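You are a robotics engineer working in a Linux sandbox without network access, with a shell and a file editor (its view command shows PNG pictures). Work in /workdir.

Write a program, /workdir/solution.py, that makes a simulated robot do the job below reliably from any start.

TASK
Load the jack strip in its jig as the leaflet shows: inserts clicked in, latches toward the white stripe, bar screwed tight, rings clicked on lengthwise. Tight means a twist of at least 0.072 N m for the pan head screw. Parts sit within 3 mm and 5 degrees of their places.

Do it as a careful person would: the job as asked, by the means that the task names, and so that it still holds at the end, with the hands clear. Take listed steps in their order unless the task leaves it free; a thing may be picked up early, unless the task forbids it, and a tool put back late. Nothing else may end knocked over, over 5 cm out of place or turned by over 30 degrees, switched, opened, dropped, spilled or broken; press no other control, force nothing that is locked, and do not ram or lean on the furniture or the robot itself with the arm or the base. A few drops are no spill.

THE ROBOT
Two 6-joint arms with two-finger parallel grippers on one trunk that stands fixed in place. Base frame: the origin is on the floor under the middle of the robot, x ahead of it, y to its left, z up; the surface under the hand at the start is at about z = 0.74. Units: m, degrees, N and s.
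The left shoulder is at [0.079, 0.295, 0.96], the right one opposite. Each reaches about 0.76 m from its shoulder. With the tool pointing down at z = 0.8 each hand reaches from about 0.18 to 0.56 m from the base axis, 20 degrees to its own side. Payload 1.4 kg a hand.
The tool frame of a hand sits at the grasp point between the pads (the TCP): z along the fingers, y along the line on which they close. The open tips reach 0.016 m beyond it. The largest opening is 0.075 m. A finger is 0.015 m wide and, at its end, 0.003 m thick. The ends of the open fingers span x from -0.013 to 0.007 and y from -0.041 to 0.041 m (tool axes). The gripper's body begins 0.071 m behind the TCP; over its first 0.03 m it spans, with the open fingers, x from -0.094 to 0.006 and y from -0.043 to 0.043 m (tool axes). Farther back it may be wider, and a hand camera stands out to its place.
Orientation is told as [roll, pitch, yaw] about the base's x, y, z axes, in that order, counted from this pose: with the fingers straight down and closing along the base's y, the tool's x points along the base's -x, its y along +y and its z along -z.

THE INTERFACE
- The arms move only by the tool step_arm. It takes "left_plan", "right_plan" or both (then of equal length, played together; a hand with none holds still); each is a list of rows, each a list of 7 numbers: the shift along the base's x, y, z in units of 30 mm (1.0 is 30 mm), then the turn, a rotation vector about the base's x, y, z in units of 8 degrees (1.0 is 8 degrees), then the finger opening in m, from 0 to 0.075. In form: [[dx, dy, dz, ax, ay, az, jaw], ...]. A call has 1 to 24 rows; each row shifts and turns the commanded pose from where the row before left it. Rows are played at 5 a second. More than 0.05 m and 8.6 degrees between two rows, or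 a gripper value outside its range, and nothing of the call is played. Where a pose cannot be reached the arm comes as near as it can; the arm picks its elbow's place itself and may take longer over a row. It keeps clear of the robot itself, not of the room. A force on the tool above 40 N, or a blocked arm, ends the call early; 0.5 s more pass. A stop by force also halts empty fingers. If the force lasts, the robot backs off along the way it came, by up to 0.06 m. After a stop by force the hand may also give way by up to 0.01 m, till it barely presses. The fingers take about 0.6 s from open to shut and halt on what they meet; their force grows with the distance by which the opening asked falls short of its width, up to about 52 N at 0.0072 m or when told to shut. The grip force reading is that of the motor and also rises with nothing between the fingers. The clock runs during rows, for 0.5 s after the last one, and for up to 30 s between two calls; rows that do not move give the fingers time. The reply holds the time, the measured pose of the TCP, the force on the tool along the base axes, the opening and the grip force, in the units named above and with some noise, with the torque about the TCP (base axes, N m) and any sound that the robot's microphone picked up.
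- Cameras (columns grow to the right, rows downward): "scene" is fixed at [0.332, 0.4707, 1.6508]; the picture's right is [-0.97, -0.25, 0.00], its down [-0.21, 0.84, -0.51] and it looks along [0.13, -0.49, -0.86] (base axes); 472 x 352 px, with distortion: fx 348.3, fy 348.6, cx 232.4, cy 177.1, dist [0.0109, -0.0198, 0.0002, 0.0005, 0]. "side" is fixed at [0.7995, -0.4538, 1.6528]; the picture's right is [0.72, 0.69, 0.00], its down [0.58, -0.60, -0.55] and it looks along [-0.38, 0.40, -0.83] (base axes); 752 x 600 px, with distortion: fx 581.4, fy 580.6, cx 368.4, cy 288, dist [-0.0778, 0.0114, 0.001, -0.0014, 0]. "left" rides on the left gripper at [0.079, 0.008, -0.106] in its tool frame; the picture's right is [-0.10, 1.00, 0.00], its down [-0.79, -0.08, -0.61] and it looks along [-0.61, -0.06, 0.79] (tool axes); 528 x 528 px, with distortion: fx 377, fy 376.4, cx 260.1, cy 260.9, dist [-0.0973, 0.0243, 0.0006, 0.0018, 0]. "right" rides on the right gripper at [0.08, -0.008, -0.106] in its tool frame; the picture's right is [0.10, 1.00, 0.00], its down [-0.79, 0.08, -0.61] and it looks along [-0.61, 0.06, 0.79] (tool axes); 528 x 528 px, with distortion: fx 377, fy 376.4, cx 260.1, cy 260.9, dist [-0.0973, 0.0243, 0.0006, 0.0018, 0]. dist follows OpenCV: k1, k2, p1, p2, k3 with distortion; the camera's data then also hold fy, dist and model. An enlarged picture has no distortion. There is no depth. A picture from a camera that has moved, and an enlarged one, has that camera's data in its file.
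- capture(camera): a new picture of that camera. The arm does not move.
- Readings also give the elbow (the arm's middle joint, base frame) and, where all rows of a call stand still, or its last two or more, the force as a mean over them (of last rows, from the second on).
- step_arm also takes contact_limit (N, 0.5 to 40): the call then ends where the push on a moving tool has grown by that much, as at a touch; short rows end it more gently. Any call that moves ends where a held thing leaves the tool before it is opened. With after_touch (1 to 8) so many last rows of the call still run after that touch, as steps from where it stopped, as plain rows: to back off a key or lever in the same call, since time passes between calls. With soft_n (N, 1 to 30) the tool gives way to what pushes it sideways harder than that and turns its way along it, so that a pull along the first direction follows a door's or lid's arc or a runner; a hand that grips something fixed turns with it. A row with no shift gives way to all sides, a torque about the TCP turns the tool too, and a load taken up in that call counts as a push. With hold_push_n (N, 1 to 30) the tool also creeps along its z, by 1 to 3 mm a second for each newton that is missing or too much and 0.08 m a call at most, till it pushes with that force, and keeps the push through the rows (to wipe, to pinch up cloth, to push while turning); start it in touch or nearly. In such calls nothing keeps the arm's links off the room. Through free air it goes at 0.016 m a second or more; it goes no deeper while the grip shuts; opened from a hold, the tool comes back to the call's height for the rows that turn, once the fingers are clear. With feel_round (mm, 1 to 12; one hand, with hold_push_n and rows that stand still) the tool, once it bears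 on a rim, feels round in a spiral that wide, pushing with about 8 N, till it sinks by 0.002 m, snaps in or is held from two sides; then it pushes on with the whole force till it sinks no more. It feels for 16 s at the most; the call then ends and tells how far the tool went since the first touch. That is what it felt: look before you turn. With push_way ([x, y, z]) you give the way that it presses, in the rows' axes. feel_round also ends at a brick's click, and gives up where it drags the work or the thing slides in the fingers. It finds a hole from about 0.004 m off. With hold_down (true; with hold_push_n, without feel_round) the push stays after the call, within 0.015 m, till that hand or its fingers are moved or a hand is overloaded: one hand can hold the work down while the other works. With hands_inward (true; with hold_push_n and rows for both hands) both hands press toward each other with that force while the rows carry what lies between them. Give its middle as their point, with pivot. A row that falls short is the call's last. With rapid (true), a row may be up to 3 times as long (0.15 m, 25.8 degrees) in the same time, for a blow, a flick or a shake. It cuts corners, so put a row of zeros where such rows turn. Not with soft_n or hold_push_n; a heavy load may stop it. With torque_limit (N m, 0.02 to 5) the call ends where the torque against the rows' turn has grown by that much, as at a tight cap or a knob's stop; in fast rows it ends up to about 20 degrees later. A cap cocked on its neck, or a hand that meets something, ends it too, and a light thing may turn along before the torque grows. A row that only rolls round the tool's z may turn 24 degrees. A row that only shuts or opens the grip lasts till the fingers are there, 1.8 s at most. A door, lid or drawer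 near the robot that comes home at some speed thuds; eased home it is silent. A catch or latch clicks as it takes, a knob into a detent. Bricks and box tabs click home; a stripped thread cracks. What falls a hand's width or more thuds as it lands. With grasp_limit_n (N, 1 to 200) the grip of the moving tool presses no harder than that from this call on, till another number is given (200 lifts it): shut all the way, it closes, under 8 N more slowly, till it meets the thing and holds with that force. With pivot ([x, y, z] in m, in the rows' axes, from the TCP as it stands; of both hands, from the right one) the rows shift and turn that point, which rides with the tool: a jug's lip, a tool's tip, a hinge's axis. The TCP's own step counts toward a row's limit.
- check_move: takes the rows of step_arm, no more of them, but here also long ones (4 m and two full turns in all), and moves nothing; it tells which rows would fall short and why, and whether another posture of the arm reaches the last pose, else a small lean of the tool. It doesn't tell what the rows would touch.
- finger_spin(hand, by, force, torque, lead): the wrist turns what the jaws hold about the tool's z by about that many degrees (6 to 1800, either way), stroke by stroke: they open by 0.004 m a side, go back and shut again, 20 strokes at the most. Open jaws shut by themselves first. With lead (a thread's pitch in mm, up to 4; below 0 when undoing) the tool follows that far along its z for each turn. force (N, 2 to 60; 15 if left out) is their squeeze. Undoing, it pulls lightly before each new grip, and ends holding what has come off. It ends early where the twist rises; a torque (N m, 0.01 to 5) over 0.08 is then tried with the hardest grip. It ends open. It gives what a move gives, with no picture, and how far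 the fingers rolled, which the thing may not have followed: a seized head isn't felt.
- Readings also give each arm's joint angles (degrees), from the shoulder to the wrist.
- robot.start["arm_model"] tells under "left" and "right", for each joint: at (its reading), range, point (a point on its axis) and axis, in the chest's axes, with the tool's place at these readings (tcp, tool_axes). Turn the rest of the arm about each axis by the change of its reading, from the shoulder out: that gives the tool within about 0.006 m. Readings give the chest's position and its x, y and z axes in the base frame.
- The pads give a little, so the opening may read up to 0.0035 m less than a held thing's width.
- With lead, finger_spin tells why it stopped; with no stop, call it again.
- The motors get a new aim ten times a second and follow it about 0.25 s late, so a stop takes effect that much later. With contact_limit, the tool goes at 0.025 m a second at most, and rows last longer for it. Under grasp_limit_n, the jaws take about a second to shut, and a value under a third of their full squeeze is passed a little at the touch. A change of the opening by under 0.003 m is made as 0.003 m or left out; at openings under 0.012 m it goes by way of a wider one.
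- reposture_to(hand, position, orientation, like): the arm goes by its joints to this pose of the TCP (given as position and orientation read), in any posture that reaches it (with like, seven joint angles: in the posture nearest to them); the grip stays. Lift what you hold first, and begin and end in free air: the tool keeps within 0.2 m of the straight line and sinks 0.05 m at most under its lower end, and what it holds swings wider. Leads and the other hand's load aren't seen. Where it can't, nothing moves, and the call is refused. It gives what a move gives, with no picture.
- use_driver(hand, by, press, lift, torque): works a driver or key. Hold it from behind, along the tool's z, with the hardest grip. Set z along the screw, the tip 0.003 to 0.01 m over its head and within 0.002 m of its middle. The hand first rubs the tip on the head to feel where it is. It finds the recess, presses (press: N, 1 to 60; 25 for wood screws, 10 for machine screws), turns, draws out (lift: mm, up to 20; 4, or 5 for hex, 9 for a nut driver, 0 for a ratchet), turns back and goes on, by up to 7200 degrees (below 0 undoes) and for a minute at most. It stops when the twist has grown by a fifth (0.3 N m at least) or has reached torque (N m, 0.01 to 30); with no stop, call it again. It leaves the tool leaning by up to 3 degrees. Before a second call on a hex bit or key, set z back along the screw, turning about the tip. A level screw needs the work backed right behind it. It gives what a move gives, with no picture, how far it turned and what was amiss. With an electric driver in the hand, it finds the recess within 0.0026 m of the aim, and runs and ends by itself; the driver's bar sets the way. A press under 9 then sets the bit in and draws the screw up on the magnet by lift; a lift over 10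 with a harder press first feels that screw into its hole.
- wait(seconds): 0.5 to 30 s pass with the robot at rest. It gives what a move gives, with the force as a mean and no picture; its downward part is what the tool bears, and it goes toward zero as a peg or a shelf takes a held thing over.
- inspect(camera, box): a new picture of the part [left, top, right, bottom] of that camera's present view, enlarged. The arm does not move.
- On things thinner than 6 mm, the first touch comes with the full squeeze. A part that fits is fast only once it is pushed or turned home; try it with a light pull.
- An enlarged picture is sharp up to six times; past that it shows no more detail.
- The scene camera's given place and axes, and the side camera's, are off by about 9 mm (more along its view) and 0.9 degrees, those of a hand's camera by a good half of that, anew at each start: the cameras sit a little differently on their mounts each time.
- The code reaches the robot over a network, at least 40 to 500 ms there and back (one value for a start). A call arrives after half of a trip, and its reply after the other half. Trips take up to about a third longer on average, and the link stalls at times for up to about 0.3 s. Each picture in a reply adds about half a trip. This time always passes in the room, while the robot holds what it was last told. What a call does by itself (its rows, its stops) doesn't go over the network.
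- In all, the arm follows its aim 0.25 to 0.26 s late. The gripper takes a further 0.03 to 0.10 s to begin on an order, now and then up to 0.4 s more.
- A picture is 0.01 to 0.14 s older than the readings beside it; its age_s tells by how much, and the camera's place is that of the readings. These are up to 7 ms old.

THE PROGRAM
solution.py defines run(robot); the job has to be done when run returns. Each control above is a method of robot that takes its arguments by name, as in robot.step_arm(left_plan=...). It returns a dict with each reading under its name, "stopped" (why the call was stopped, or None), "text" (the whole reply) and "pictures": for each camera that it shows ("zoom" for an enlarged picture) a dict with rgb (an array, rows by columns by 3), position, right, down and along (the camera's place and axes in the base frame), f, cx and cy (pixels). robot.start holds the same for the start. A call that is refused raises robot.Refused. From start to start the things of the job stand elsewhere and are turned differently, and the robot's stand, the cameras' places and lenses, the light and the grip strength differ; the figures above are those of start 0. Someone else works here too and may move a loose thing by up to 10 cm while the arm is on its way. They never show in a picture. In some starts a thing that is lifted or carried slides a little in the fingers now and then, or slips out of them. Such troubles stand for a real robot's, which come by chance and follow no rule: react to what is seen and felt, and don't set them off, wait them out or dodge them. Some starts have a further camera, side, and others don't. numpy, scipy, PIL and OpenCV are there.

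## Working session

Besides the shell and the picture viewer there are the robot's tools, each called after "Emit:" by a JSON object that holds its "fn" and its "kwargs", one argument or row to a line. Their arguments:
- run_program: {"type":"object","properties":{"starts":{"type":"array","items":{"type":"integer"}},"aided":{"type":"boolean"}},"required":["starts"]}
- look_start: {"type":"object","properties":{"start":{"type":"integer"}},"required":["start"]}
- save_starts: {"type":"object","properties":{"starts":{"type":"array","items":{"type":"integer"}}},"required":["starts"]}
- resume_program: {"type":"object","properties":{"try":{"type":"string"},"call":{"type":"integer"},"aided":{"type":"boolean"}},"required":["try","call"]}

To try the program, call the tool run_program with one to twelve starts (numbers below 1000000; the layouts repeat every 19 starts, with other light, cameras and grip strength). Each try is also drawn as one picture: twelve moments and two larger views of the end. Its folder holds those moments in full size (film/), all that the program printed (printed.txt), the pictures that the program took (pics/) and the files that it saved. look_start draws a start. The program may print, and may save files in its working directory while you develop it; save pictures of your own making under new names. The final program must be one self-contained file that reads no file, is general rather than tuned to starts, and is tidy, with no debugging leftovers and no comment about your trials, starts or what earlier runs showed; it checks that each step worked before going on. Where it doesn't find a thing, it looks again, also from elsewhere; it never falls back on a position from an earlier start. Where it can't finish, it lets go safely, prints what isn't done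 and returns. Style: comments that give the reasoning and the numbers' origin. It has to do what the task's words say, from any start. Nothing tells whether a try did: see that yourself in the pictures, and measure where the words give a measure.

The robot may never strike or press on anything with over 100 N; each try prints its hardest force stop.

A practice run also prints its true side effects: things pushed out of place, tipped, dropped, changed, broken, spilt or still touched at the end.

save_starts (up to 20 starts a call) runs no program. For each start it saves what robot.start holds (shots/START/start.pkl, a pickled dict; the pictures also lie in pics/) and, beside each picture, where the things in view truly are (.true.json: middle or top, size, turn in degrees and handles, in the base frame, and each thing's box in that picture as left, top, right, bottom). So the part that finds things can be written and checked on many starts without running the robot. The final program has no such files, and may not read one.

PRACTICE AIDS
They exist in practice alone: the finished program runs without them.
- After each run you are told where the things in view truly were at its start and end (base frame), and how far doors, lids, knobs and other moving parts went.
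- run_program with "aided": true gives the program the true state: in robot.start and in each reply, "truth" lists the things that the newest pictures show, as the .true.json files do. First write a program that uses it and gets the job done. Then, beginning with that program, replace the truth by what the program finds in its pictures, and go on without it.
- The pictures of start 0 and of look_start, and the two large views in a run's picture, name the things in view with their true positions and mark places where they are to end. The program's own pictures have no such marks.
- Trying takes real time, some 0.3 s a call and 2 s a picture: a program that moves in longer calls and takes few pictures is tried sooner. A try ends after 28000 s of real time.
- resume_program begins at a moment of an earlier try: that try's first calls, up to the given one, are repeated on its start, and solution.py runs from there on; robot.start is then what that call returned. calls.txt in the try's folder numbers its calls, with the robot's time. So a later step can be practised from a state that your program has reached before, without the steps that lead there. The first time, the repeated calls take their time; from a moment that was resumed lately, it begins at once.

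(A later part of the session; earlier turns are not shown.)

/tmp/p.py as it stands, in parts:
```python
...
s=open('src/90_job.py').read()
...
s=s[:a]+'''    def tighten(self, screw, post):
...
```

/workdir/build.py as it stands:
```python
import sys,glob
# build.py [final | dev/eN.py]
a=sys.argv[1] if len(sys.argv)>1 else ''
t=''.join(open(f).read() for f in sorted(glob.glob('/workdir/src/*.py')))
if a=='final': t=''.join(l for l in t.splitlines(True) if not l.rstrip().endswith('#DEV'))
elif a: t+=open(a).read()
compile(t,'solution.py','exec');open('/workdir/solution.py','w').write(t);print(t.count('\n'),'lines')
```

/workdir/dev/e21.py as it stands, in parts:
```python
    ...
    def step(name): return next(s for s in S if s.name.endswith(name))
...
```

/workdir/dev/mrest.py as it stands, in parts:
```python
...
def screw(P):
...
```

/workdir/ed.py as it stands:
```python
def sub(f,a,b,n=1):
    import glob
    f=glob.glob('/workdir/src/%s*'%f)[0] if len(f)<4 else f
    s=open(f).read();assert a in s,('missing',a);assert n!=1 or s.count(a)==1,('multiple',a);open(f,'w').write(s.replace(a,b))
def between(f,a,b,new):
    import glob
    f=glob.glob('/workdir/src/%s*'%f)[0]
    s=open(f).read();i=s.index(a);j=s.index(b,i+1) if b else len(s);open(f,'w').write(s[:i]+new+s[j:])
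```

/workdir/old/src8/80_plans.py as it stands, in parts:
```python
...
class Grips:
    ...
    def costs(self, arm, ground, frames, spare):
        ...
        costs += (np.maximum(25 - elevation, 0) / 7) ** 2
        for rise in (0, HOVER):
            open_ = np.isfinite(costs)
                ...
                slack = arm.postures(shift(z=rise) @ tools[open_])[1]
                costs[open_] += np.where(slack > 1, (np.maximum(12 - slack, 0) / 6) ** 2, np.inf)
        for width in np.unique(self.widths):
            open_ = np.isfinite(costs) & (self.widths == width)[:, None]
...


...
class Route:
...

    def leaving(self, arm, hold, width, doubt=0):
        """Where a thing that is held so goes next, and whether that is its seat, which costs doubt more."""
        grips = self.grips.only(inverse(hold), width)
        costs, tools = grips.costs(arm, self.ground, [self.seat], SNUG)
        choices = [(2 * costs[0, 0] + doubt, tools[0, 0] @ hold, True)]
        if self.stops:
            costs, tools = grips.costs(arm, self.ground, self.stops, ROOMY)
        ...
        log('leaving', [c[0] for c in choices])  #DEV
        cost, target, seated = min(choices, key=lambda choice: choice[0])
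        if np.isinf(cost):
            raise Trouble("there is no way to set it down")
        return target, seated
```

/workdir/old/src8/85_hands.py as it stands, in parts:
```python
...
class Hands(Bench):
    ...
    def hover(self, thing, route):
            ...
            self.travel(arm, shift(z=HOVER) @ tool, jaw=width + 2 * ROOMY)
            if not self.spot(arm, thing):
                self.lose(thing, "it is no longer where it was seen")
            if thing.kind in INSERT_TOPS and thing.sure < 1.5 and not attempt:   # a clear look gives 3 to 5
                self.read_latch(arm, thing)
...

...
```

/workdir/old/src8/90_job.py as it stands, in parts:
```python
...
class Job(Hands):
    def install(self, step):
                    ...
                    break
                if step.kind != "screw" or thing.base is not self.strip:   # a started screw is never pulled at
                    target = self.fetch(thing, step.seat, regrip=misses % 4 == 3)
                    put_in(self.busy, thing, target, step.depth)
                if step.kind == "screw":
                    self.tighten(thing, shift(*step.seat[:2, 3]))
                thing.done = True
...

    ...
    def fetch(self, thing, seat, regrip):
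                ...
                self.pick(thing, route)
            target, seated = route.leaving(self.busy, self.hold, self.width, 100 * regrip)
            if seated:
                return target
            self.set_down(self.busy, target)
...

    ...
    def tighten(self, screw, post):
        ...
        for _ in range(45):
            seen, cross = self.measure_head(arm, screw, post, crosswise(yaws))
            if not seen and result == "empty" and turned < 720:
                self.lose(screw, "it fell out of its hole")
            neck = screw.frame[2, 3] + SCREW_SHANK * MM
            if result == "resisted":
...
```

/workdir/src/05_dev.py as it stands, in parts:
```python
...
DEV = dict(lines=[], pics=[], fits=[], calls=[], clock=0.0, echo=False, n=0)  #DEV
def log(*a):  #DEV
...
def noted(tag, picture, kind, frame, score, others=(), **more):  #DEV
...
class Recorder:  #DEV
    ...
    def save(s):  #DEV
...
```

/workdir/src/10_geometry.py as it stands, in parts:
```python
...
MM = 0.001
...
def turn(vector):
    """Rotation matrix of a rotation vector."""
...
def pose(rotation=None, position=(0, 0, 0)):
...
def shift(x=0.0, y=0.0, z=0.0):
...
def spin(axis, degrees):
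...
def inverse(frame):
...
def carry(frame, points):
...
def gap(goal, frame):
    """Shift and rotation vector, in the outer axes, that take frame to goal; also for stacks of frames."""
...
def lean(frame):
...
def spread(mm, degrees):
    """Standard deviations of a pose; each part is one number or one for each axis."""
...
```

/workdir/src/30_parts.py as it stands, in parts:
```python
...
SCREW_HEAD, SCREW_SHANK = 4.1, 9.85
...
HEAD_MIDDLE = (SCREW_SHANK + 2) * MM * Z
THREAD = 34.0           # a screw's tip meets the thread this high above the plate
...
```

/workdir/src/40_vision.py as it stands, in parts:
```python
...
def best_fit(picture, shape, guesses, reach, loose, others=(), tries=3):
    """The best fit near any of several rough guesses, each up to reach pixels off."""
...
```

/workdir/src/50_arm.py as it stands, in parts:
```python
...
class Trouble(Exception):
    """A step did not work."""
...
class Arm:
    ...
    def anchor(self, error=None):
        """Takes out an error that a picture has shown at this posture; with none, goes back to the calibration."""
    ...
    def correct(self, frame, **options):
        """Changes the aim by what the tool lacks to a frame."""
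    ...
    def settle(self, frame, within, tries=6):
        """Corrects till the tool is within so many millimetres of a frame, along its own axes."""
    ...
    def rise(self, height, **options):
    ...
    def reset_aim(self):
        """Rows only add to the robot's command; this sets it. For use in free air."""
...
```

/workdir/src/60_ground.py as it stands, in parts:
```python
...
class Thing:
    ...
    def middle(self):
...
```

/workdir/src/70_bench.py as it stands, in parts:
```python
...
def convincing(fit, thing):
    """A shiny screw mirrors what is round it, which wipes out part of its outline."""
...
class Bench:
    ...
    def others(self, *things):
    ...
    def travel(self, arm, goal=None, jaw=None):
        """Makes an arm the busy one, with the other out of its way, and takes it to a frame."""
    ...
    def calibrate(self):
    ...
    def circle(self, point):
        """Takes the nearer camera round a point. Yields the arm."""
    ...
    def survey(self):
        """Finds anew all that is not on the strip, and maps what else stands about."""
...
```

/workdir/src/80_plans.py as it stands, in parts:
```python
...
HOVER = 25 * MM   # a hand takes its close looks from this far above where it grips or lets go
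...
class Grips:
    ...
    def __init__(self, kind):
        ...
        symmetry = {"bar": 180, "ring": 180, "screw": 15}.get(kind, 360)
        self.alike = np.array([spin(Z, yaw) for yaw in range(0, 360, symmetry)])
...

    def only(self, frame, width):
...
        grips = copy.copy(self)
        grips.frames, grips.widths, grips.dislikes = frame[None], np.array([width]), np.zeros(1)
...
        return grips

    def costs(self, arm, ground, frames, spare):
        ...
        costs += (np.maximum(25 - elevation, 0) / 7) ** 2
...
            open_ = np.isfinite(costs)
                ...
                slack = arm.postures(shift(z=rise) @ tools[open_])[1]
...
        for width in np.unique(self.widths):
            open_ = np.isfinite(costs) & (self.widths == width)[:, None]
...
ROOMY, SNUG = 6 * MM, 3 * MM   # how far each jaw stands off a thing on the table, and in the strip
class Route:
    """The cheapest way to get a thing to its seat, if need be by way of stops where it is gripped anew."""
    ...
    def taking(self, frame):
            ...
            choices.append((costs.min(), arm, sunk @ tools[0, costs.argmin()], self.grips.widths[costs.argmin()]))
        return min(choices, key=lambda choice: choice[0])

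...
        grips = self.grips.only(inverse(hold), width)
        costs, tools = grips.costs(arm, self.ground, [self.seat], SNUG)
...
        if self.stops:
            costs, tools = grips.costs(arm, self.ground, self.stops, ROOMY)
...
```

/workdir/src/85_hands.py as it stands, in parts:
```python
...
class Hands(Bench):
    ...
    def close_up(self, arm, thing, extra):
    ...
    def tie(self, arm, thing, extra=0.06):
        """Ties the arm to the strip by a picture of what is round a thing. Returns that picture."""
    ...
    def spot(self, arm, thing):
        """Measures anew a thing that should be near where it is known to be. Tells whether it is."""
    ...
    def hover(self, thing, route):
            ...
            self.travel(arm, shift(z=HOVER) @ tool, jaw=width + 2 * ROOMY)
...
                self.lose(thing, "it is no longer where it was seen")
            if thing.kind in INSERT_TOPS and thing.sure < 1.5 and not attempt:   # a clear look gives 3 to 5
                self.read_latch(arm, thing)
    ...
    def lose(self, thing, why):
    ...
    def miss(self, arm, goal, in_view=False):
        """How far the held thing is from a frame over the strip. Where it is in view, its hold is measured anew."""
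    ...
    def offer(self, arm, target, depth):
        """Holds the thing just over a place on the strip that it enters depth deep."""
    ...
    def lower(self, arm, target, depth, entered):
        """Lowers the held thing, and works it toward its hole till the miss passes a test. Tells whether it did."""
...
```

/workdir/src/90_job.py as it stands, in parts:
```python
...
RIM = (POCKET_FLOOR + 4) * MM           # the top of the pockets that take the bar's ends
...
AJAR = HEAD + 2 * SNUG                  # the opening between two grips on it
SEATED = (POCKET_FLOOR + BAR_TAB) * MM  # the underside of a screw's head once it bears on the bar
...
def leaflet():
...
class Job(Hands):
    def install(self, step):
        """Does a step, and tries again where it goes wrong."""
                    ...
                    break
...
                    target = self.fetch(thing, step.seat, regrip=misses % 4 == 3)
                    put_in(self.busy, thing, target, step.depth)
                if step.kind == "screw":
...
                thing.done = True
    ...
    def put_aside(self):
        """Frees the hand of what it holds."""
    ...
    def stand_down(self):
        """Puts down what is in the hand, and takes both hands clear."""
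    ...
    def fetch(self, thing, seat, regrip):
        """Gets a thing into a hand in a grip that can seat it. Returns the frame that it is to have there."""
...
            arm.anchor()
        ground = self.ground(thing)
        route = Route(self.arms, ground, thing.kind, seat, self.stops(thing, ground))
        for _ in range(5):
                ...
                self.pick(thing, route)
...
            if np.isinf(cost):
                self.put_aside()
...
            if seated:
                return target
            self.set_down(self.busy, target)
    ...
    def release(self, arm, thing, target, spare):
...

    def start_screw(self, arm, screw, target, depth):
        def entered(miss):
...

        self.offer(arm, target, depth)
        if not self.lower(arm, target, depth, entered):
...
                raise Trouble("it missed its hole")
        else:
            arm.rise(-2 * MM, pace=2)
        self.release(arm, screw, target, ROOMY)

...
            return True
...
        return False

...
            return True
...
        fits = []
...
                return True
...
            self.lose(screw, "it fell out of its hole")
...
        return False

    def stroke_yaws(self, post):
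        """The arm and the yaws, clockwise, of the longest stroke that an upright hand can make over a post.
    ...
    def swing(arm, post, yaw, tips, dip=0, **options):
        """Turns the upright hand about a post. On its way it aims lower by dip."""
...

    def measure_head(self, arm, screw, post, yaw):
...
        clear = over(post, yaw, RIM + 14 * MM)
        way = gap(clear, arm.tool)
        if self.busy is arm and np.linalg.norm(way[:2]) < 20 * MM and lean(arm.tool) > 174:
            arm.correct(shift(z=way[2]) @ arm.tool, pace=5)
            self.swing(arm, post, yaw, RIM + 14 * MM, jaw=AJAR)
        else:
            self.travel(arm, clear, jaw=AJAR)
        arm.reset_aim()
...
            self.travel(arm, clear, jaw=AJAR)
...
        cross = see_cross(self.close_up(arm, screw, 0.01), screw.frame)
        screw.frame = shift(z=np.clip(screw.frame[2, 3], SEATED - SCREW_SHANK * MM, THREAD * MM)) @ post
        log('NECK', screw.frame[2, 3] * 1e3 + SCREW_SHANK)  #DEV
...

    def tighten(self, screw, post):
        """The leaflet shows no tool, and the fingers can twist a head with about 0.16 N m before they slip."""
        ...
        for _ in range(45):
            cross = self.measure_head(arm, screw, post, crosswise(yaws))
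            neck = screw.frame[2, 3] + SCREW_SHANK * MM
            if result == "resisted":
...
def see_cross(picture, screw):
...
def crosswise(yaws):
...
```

```bash
cd /workdir && cat > p_.py <<'EOF'
from ed import *
# --- planning
sub('80','''        self.alike = np.array([spin(Z, yaw) for yaw in range(0, 360, symmetry)])

    def only(self, frame, width):
        """The one grip in which the thing is held now."""
        grips = copy.copy(self)
        grips.frames, grips.widths, grips.dislikes = frame[None], np.array([width]), np.zeros(1)
        return grips
''','''        self.alike = np.array([spin(Z, yaw) for yaw in range(0, 360, symmetry)])
        self.headroom = HOVER   # the arm has to reach this much higher too

    def only(self, frame, width):
        """The one grip in which the thing is held now. It is a little off the planned one, so less has to do."""
        grips = copy.copy(self)
        grips.frames, grips.widths, grips.dislikes = frame[None], np.array([width]), np.zeros(1)
        grips.headroom = HOVER / 2
        return grips
''')
sub('80','''        for rise in (0, HOVER):''','''        for rise in (0, self.headroom):''')
sub('80','''                costs[open_] += np.where(slack > 1, (np.maximum(12 - slack, 0) / 6) ** 2, np.inf)
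''','''                strain = (np.maximum(12 - slack, 0) / 6) ** 2 + (np.maximum(8 - slack, 0) / 2.5) ** 2
                costs[open_] += np.where(slack > 1, strain, np.inf)
''')
sub('80','''    def leaving(self, arm, hold, width, doubt=0):
        """Where a thing that is held so goes next, and whether that is its seat, which costs doubt more."""
        grips = self.grips.only(inverse(hold), width)
        costs, tools = grips.costs(arm, self.ground, [self.seat], SNUG)
        choices = [(2 * costs[0, 0] + doubt, tools[0, 0] @ hold, True)]
''','''    def leaving(self, arm, hold, width, regrip):
        """The cost and the frame of the best place for a thing that is held so, and whether that is its seat."""
        grips = self.grips.only(inverse(hold), width)
        costs, tools = grips.costs(arm, self.ground, [self.seat], SNUG)
        choices = [(np.inf if regrip else 2 * costs[0, 0], tools[0, 0] @ hold, True)]
''')
sub('80','''        cost, target, seated = min(choices, key=lambda choice: choice[0])
        if np.isinf(cost):
            raise Trouble("there is no way to set it down")
        return target, seated
''','''        return min(choices, key=lambda choice: choice[0])
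''')
sub('90','''        ground = self.ground(thing)
        route = Route(''','''        for arm in self.arms:   # what was right at the last posture would only mislead the plan
            arm.anchor()
        ground = self.ground(thing)
        route = Route(''')
sub('90','''            target, seated = route.leaving(self.busy, self.hold, self.width, 100 * regrip)
            if seated:
''','''            cost, target, seated = route.leaving(self.busy, self.hold, self.width, regrip)
            if np.isinf(cost):
                self.put_aside()
                self.lose(thing, "it has to be taken in another grip")
            if seated:
''')
# --- screws
sub('90','''                if step.kind != "screw" or thing.base is not self.strip:   # a started screw is never pulled at
''','''                post = shift(*step.seat[:2, 3])
                if not (step.kind == "screw" and thing.base is self.strip and self.started(thing, post)):
''')
sub('90','self.tighten(thing, shift(*step.seat[:2, 3]))','self.tighten(thing, post)')
between('90','''    def start_screw(''','''    def stroke_yaws(''','''    def start_screw(self, arm, screw, target, depth):
        def entered(miss):
            return miss[2] < depth - 2.7 * MM and np.linalg.norm(miss[:2]) < 2 * MM

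        self.offer(arm, target, depth)
        if not self.lower(arm, target, depth, entered):
            # The fingers may meet the pocket's rim first; a tip inside the countersink then drops in.
            tip = gap(arm.tool @ self.hold, target)
            if tip[2] > depth or np.linalg.norm(tip[:2]) > 1.5 * MM:
                raise Trouble("it missed its hole")
        else:
            arm.rise(-2 * MM, pace=2)
        self.release(arm, screw, target, ROOMY)

    def stands(self, arm, screw, post):
        """Tells whether a screw is seen to stand in its hole; its head is then within 1.3 mm of the post's middle."""
        upright = screw.frame = shift(z=min(screw.frame[2, 3], THREAD * MM)) @ post
        if self.spot(arm, screw) and np.linalg.norm(carry(inverse(post) @ screw.frame, HEAD_MIDDLE)[:2]) < 2.5 * MM:
            return True
        screw.frame = upright
        return False

    def started(self, screw, post):
        """Tells whether a screw that was let go is in its hole, or has toppled onto the rim with its tip caught."""
        if screw.frame[2, 3] < (THREAD - 2) * MM:   # it is two turns into its thread
            return True
        toppled = [shift(z=SEATED - MM) @ post @ spin(Z, yaw) @ spin(Y, degrees)
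                   for yaw in range(0, 360, 20) for degrees in (22, 36, 55)]
        fits = []
        for arm in self.circle(screw.middle):
            if self.stands(arm, screw, post):
                return True
            picture = self.close_up(arm, screw, 0.015)
            fits.append(best_fit(picture, screw.shape, toppled, 12, spread(0.4, 8), self.others(screw), tries=6))
            noted('toppled', picture, 'screw', fits[-1].frame, fits[-1].score, self.others(screw))  #DEV
        if not any(convincing(fit, screw) for fit in fits):
            self.lose(screw, "it fell out of its hole")
        screw.frame = max(fits, key=lambda fit: fit.score).frame
        return False

''')
between('90','''    def measure_head(''','''    def tighten(''','''    def measure_head(self, arm, screw, post, yaw):
        """Lifts the hand clear and measures how high the screw stands. Returns the sight of its cross."""
        clear = over(post, yaw, RIM + 14 * MM)
        way = gap(clear, arm.tool)
        if self.busy is arm and np.linalg.norm(way[:2]) < 20 * MM and lean(arm.tool) > 174:
            arm.correct(shift(z=way[2]) @ arm.tool, pace=5)
            self.swing(arm, post, yaw, RIM + 14 * MM, jaw=AJAR)
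        else:
            self.travel(arm, clear, jaw=AJAR)
        arm.reset_aim()
        if not self.stands(arm, screw, post):
            if not self.started(screw, post):
                raise Trouble("it toppled")
            self.travel(arm, clear, jaw=AJAR)
            self.tie(arm, screw)
        cross = see_cross(self.close_up(arm, screw, 0.01), screw.frame)
        screw.frame = shift(z=np.clip(screw.frame[2, 3], SEATED - SCREW_SHANK * MM, THREAD * MM)) @ post
        log('NECK', screw.frame[2, 3] * 1e3 + SCREW_SHANK)  #DEV
        return cross

''')
sub('90','''            seen, cross = self.measure_head(arm, screw, post, crosswise(yaws))
            if not seen and result == "empty" and turned < 720:
                self.lose(screw, "it fell out of its hole")
''','''            cross = self.measure_head(arm, screw, post, crosswise(yaws))
''')
sub('85','''            if not self.spot(arm, thing):
                self.lose(thing, "it is no longer where it was seen")
''','''            toppled = thing.kind == "screw" and thing.base is self.strip   # just measured, from better sides
            if not self.spot(arm, thing) and not toppled:
                self.lose(thing, "it is no longer where it was seen")
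''')
EOF
python3 p_.py && rm p_.py && python3 build.py && grep -n "confirm(" src/*.py; sed -n 1,34p src/05_dev.py
```

```text
2271 lines
src/90_job.py:143:    def confirm(self, arm, thing):
src/90_job.py:165:            self.confirm(arm, thing)
src/90_job.py:212:            self.confirm(arm, bar)
import pickle, time  #DEV
np.set_printoptions(suppress=True, linewidth=250, precision=2)  #DEV
U = np.array([1e3, 1e3, 1e3, 57.3, 57.3, 57.3])  #DEV
DEV = dict(lines=[], pics=[], fits=[], calls=[], clock=0.0, echo=False, n=0)  #DEV
def log(*a):  #DEV
    line = '%6.1f c%d ' % (DEV['clock'], len(DEV['calls'])) + ' '.join('%.2f' % x if isinstance(x, float) else str(x) for x in a)  #DEV
    DEV['lines'].append(line)  #DEV
    if DEV['echo']: print(line)  #DEV
def trace(arm, rows, options):  #DEV
    r = arm.reply  #DEV
    extra = [l for l in r['text'].split('\n') if not l.startswith(('left_', 'right_', 'chest', 'clock', 'left joints', 'right joints'))]  #DEV
    log('  mv', arm.side[0], rows, (arm.tool[:3, 3] * 1e3).round(1), 'lag', (gap(arm.reading, arm.command) * U).round(1), 'F', arm.force, 'T', r[arm.side + '_ft_torque'], 'jaw', arm.opening * 1e3, r[arm.side + '_grasp_force'], options or '', r['stopped'] or '', extra or '')  #DEV
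def numbered(arm, data, picture):  #DEV
    picture.number = len(DEV['pics'])  #DEV
    DEV['pics'].append(dict(call=len(DEV['calls']), side=arm.side, data={k: v for k, v in data.items() if k != 'rgb'}, camera=picture.camera, tool=arm.tool, opening=arm.opening))  #DEV
    return picture  #DEV
def noted(tag, picture, kind, frame, score, others=(), **more):  #DEV
    DEV['fits'].append(dict(tag=tag, pic=picture.number, kind=kind, frame=frame, score=score, others=[(t.kind, t.frame) for t in others], **more))  #DEV
    log('  fit', tag, 'p%d' % picture.number, kind, (gap(frame, np.eye(4)) * U).round(1), float(score), *[v for k, v in more.items() if isinstance(v, (float, str))])  #DEV
class Recorder:  #DEV
    def __init__(s, robot): s.robot, s.start, s.Refused = robot, robot.start, robot.Refused  #DEV
    def __getattr__(s, name):  #DEV
        def call(**k):  #DEV
            r = getattr(s.robot, name)(**k)  #DEV
            DEV['clock'] = r.get('clock') or DEV['clock']  #DEV
            DEV['calls'].append((name, k, dict(r, pictures={c: {a: b for a, b in p.items() if a != 'rgb'} for c, p in r.get('pictures', {}).items()})))  #DEV
            for t in r.get('truth') or []:  #DEV
                now = (t.get('centre'), t.get('yaw'), t.get('tilt'))  #DEV
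                if (t['name'], str(now)) not in DEV.setdefault('told', set()): DEV['told'].add((t['name'], str(now))); log('  TRUE', t['name'], *now)  #DEV
            return r  #DEV
        return call  #DEV
    def save(s):  #DEV
        open('log.txt', 'w').write('\n'.join(DEV['lines']) + '\n')  #DEV
        pickle.dump(dict(DEV, start=s.start), open('dev.pkl', 'wb'))  #DEV
```

```bash
cd /workdir && cat > dev/e22.py <<'EOF'
class J2(Job):
    spoils = []
    def start_screw(self, arm, screw, target, depth):
        if not self.spoils:
            return super().start_screw(arm, screw, target, depth)
        degrees = self.spoils.pop()
        log('STEP spoil', degrees)
        axis = (target @ inverse(self.hold))[:3, 1]
        t = pose(turn(np.radians(degrees) * axis) @ target[:3, :3], target[:3, 3] + 3.6 * MM * Z)
        self.offer(arm, t, 0)
        arm.settle(t @ inverse(self.hold), 0.8)
        self.release(arm, screw, target, ROOMY)
    def tighten(self, screw, post):
        arm, yaws = self.stroke_yaws(post)
        self.measure_head(arm, screw, post, crosswise(yaws))
def run(robot):
    robot = Recorder(robot); job = J2(robot)
    S = leaflet()
    def step(name): return next(s for s in S if s.name.endswith(name))
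    try:
        job.calibrate(); job.survey()
        job.install(step('bar'))
        job.spoils = [-16]; job.install(step('left screw'))
        job.spoils = [14]; job.install(step('right screw'))
        job.install(step('left ring'))
    except Exception as trouble:
        import traceback; traceback.print_exc(file=__import__('sys').stdout)
    robot.save(); job.stand_down(); robot.save()
EOF
python3 build.py dev/e22.py
```

```text
2299 lines
```

Emit:
{"fn": "run_program", "kwargs": {
  "starts": [59,63,65]
}}

```text
start 59: the program ran to its end; ended at 927 s after 555 calls; force stops 1, the hardest at 48 N; side effects: none; picture: runs/029_start59/film.png
truly, at the start (base frame, m): cable support bar middle [0.519, 0.194, 0.746], turned 16.0 degrees; blue data jack middle [0.452, 0.286, 0.755], turned -56.0 degrees; yellow phone jack middle [0.437, -0.252, 0.755], turned -42.0 degrees; white coax coupler middle [0.536, 0.346, 0.757], turned -77.0 degrees; blue data jack middle [0.495, -0.26, 0.755], turned 11.0 degrees; green fiber coupler middle [0.341, -0.252, 0.756], turned -112.0 degrees; red alarm jack middle [0.507, 0.267, 0.755], turned 71.0 degrees; blue data jack middle [0.489, 0.345, 0.755], turned -136.0 degrees; white coax coupler middle [0.609, -0.145, 0.757], turned -90.0 degrees; yellow phone jack middle [0.466, -0.348, 0.755], turned -8.0 degrees; green fiber coupler middle [0.548, -0.199, 0.756], turned -106.0 degrees; pan head screw middle [0.6, 0.36, 0.757], turned -90.0 degrees; orange cable ring middle [0.6, -0.245, 0.762], turned 0.0 degrees; pan head screw middle [0.6, 0.31, 0.757], turned -90.0 degrees; orange cable ring middle [0.6, -0.295, 0.762], turned 0.0 degrees; cross screwdriver middle [0.584, -0.434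, 0.755], turned -20.0 degrees
truly, at the end (base frame, m): cable support bar middle [0.505, 0.001, 0.81], turned -90.0 degrees; blue data jack middle [0.452, 0.286, 0.755], turned -56.0 degrees; yellow phone jack middle [0.437, -0.252, 0.755], turned -42.0 degrees; white coax coupler middle [0.536, 0.346, 0.757], turned -77.0 degrees; blue data jack middle [0.495, -0.26, 0.755], turned 11.0 degrees; green fiber coupler middle [0.341, -0.252, 0.756], turned -112.0 degrees; red alarm jack middle [0.507, 0.267, 0.755], turned 71.0 degrees; blue data jack middle [0.489, 0.345, 0.755], turned -136.0 degrees; white coax coupler middle [0.609, -0.145, 0.757], turned -90.0 degrees; yellow phone jack middle [0.466, -0.348, 0.755], turned -8.0 degrees; green fiber coupler middle [0.548, -0.199, 0.756], turned -106.0 degrees; pan head screw middle [0.505, 0.112, 0.809], turned -70.0 degrees; orange cable ring middle [0.505, 0.051, 0.825], turned 89.0 degrees; pan head screw middle [0.505, -0.112, 0.809], turned 26.0 degrees; orange cable ring middle [0.6, -0.295, 0.762], turned 0.0 degrees; cross screwdriver middle [0.584, -0.434, 0.755], turned -20.0 degrees
the right screw: it toppled
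the right screw: it missed its hole
the right screw: it has to be taken in another grip

start 63: the program ran to its end; ended at 2370 s after 1012 calls; force stops 0; side effects: none; picture: runs/029_start63/film.png
truly, at the start (base frame, m): cable support bar middle [0.559, 0.192, 0.746], turned -20.0 degrees; blue data jack middle [0.55, 0.316, 0.755], turned -82.0 degrees; yellow phone jack middle [0.584, -0.161, 0.755], turned -83.0 degrees; white coax coupler middle [0.399, 0.301, 0.757], turned -111.0 degrees; blue data jack middle [0.395, -0.273, 0.755], turned 11.0 degrees; green fiber coupler middle [0.425, -0.336, 0.756], turned -117.0 degrees; red alarm jack middle [0.45, 0.278, 0.755], turned 63.0 degrees; blue data jack middle [0.501, 0.316, 0.755], turned -121.0 degrees; white coax coupler middle [0.663, -0.201, 0.757], turned -53.0 degrees; yellow phone jack middle [0.482, -0.323, 0.755], turned -1.0 degrees; green fiber coupler middle [0.519, -0.217, 0.756], turned -127.0 degrees; pan head screw middle [0.6, 0.36, 0.757], turned -90.0 degrees; orange cable ring middle [0.6, -0.245, 0.762], turned 0.0 degrees; pan head screw middle [0.6, 0.31, 0.757], turned -90.0 degrees; orange cable ring middle [0.6, -0.295, 0.762], turned 0.0 degrees; cross screwdriver middle [0.489, -0.413, 0.755], turned -15.0 degrees
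truly, at the end (base frame, m): cable support bar middle [0.505, -0.001, 0.81], turned -90.0 degrees; blue data jack middle [0.55, 0.316, 0.755], turned -82.0 degrees; yellow phone jack middle [0.584, -0.161, 0.755], turned -83.0 degrees; white coax coupler middle [0.399, 0.301, 0.757], turned -111.0 degrees; blue data jack middle [0.395, -0.273, 0.755], turned 11.0 degrees; green fiber coupler middle [0.425, -0.336, 0.756], turned -117.0 degrees; red alarm jack middle [0.45, 0.278, 0.755], turned 63.0 degrees; blue data jack middle [0.501, 0.316, 0.755], turned -121.0 degrees; white coax coupler middle [0.663, -0.201, 0.757], turned -53.0 degrees; yellow phone jack middle [0.482, -0.323, 0.755], turned -1.0 degrees; green fiber coupler middle [0.519, -0.217, 0.756], turned -127.0 degrees; pan head screw middle [0.505, 0.112, 0.809], turned -117.0 degrees; orange cable ring middle [0.6, -0.245, 0.762], turned 0.0 degrees; pan head screw middle [0.504, -0.108, 0.81], turned -169.0 degrees; orange cable ring middle [0.6, -0.295, 0.762], turned 0.0 degrees; cross screwdriver middle [0.489, -0.413, 0.755], turned -15.0 degrees
the right screw: it toppled
the right screw: the grip missed it
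the right screw: the grip missed it
the right screw: it fell out of its hole
the right screw: no hand can get a grip on it
the right screw: it is no longer where it was seen
the right screw: no hand can get a grip on it
the right screw: no hand can get a grip on it
the right screw: no hand can get a grip on it
the right screw: no hand can get a grip on it
Traceback (most recent call last):
  File "solution.py", line 2295, in run
    job.spoils = [14]; job.install(step('right screw'))
                       ~~~~~~~~~~~^^^^^^^^^^^^^^^^^^^^^
  File "solution.py", line 1873, in install
    raise Trouble(f"gave up on {step.name}")
<run_path>.Trouble: gave up on the right screw

start 65: the program ran to its end; ended at 857 s after 507 calls; force stops 0; side effects: none; picture: runs/029_start65/film.png
truly, at the start (base frame, m): cable support bar middle [0.528, 0.209, 0.746], turned -7.0 degrees; blue data jack middle [0.366, 0.177, 0.755], turned -77.0 degrees; yellow phone jack middle [0.597, -0.125, 0.755], turned -57.0 degrees; white coax coupler middle [0.533, 0.35, 0.757], turned -103.0 degrees; blue data jack middle [0.355, -0.296, 0.755], turned 16.0 degrees; green fiber coupler middle [0.441, -0.35, 0.756], turned -95.0 degrees; red alarm jack middle [0.548, 0.313, 0.755], turned 88.0 degrees; blue data jack middle [0.358, 0.279, 0.755], turned -91.0 degrees; white coax coupler middle [0.41, -0.109, 0.757], turned -56.0 degrees; yellow phone jack middle [0.509, -0.242, 0.755], turned 4.0 degrees; green fiber coupler middle [0.548, -0.247, 0.756], turned -76.0 degrees; pan head screw middle [0.6, 0.36, 0.757], turned -90.0 degrees; orange cable ring middle [0.6, -0.245, 0.762], turned 0.0 degrees; pan head screw middle [0.6, 0.31, 0.757], turned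 -90.0 degrees; orange cable ring middle [0.6, -0.295, 0.762], turned 0.0 degrees
truly, at the end (base frame, m): cable support bar middle [0.505, 0.0, 0.81], turned -90.0 degrees; blue data jack middle [0.366, 0.177, 0.755], turned -77.0 degrees; yellow phone jack middle [0.597, -0.125, 0.755], turned -57.0 degrees; white coax coupler middle [0.533, 0.35, 0.757], turned -103.0 degrees; blue data jack middle [0.355, -0.296, 0.755], turned 16.0 degrees; green fiber coupler middle [0.441, -0.35, 0.756], turned -95.0 degrees; red alarm jack middle [0.548, 0.313, 0.755], turned 88.0 degrees; blue data jack middle [0.358, 0.279, 0.755], turned -91.0 degrees; white coax coupler middle [0.41, -0.109, 0.757], turned -56.0 degrees; yellow phone jack middle [0.509, -0.242, 0.755], turned 4.0 degrees; green fiber coupler middle [0.548, -0.247, 0.756], turned -76.0 degrees; pan head screw middle [0.505, -0.112, 0.809], turned -62.0 degrees; orange cable ring middle [0.505, 0.05, 0.825], turned 90.0 degrees; pan head screw middle [0.506, 0.112, 0.809], turned 103.0 degrees; orange cable ring middle [0.6, -0.295, 0.762], turned 0.0 degrees
the left screw: it toppled
the left screw: it fell out of its hole
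```

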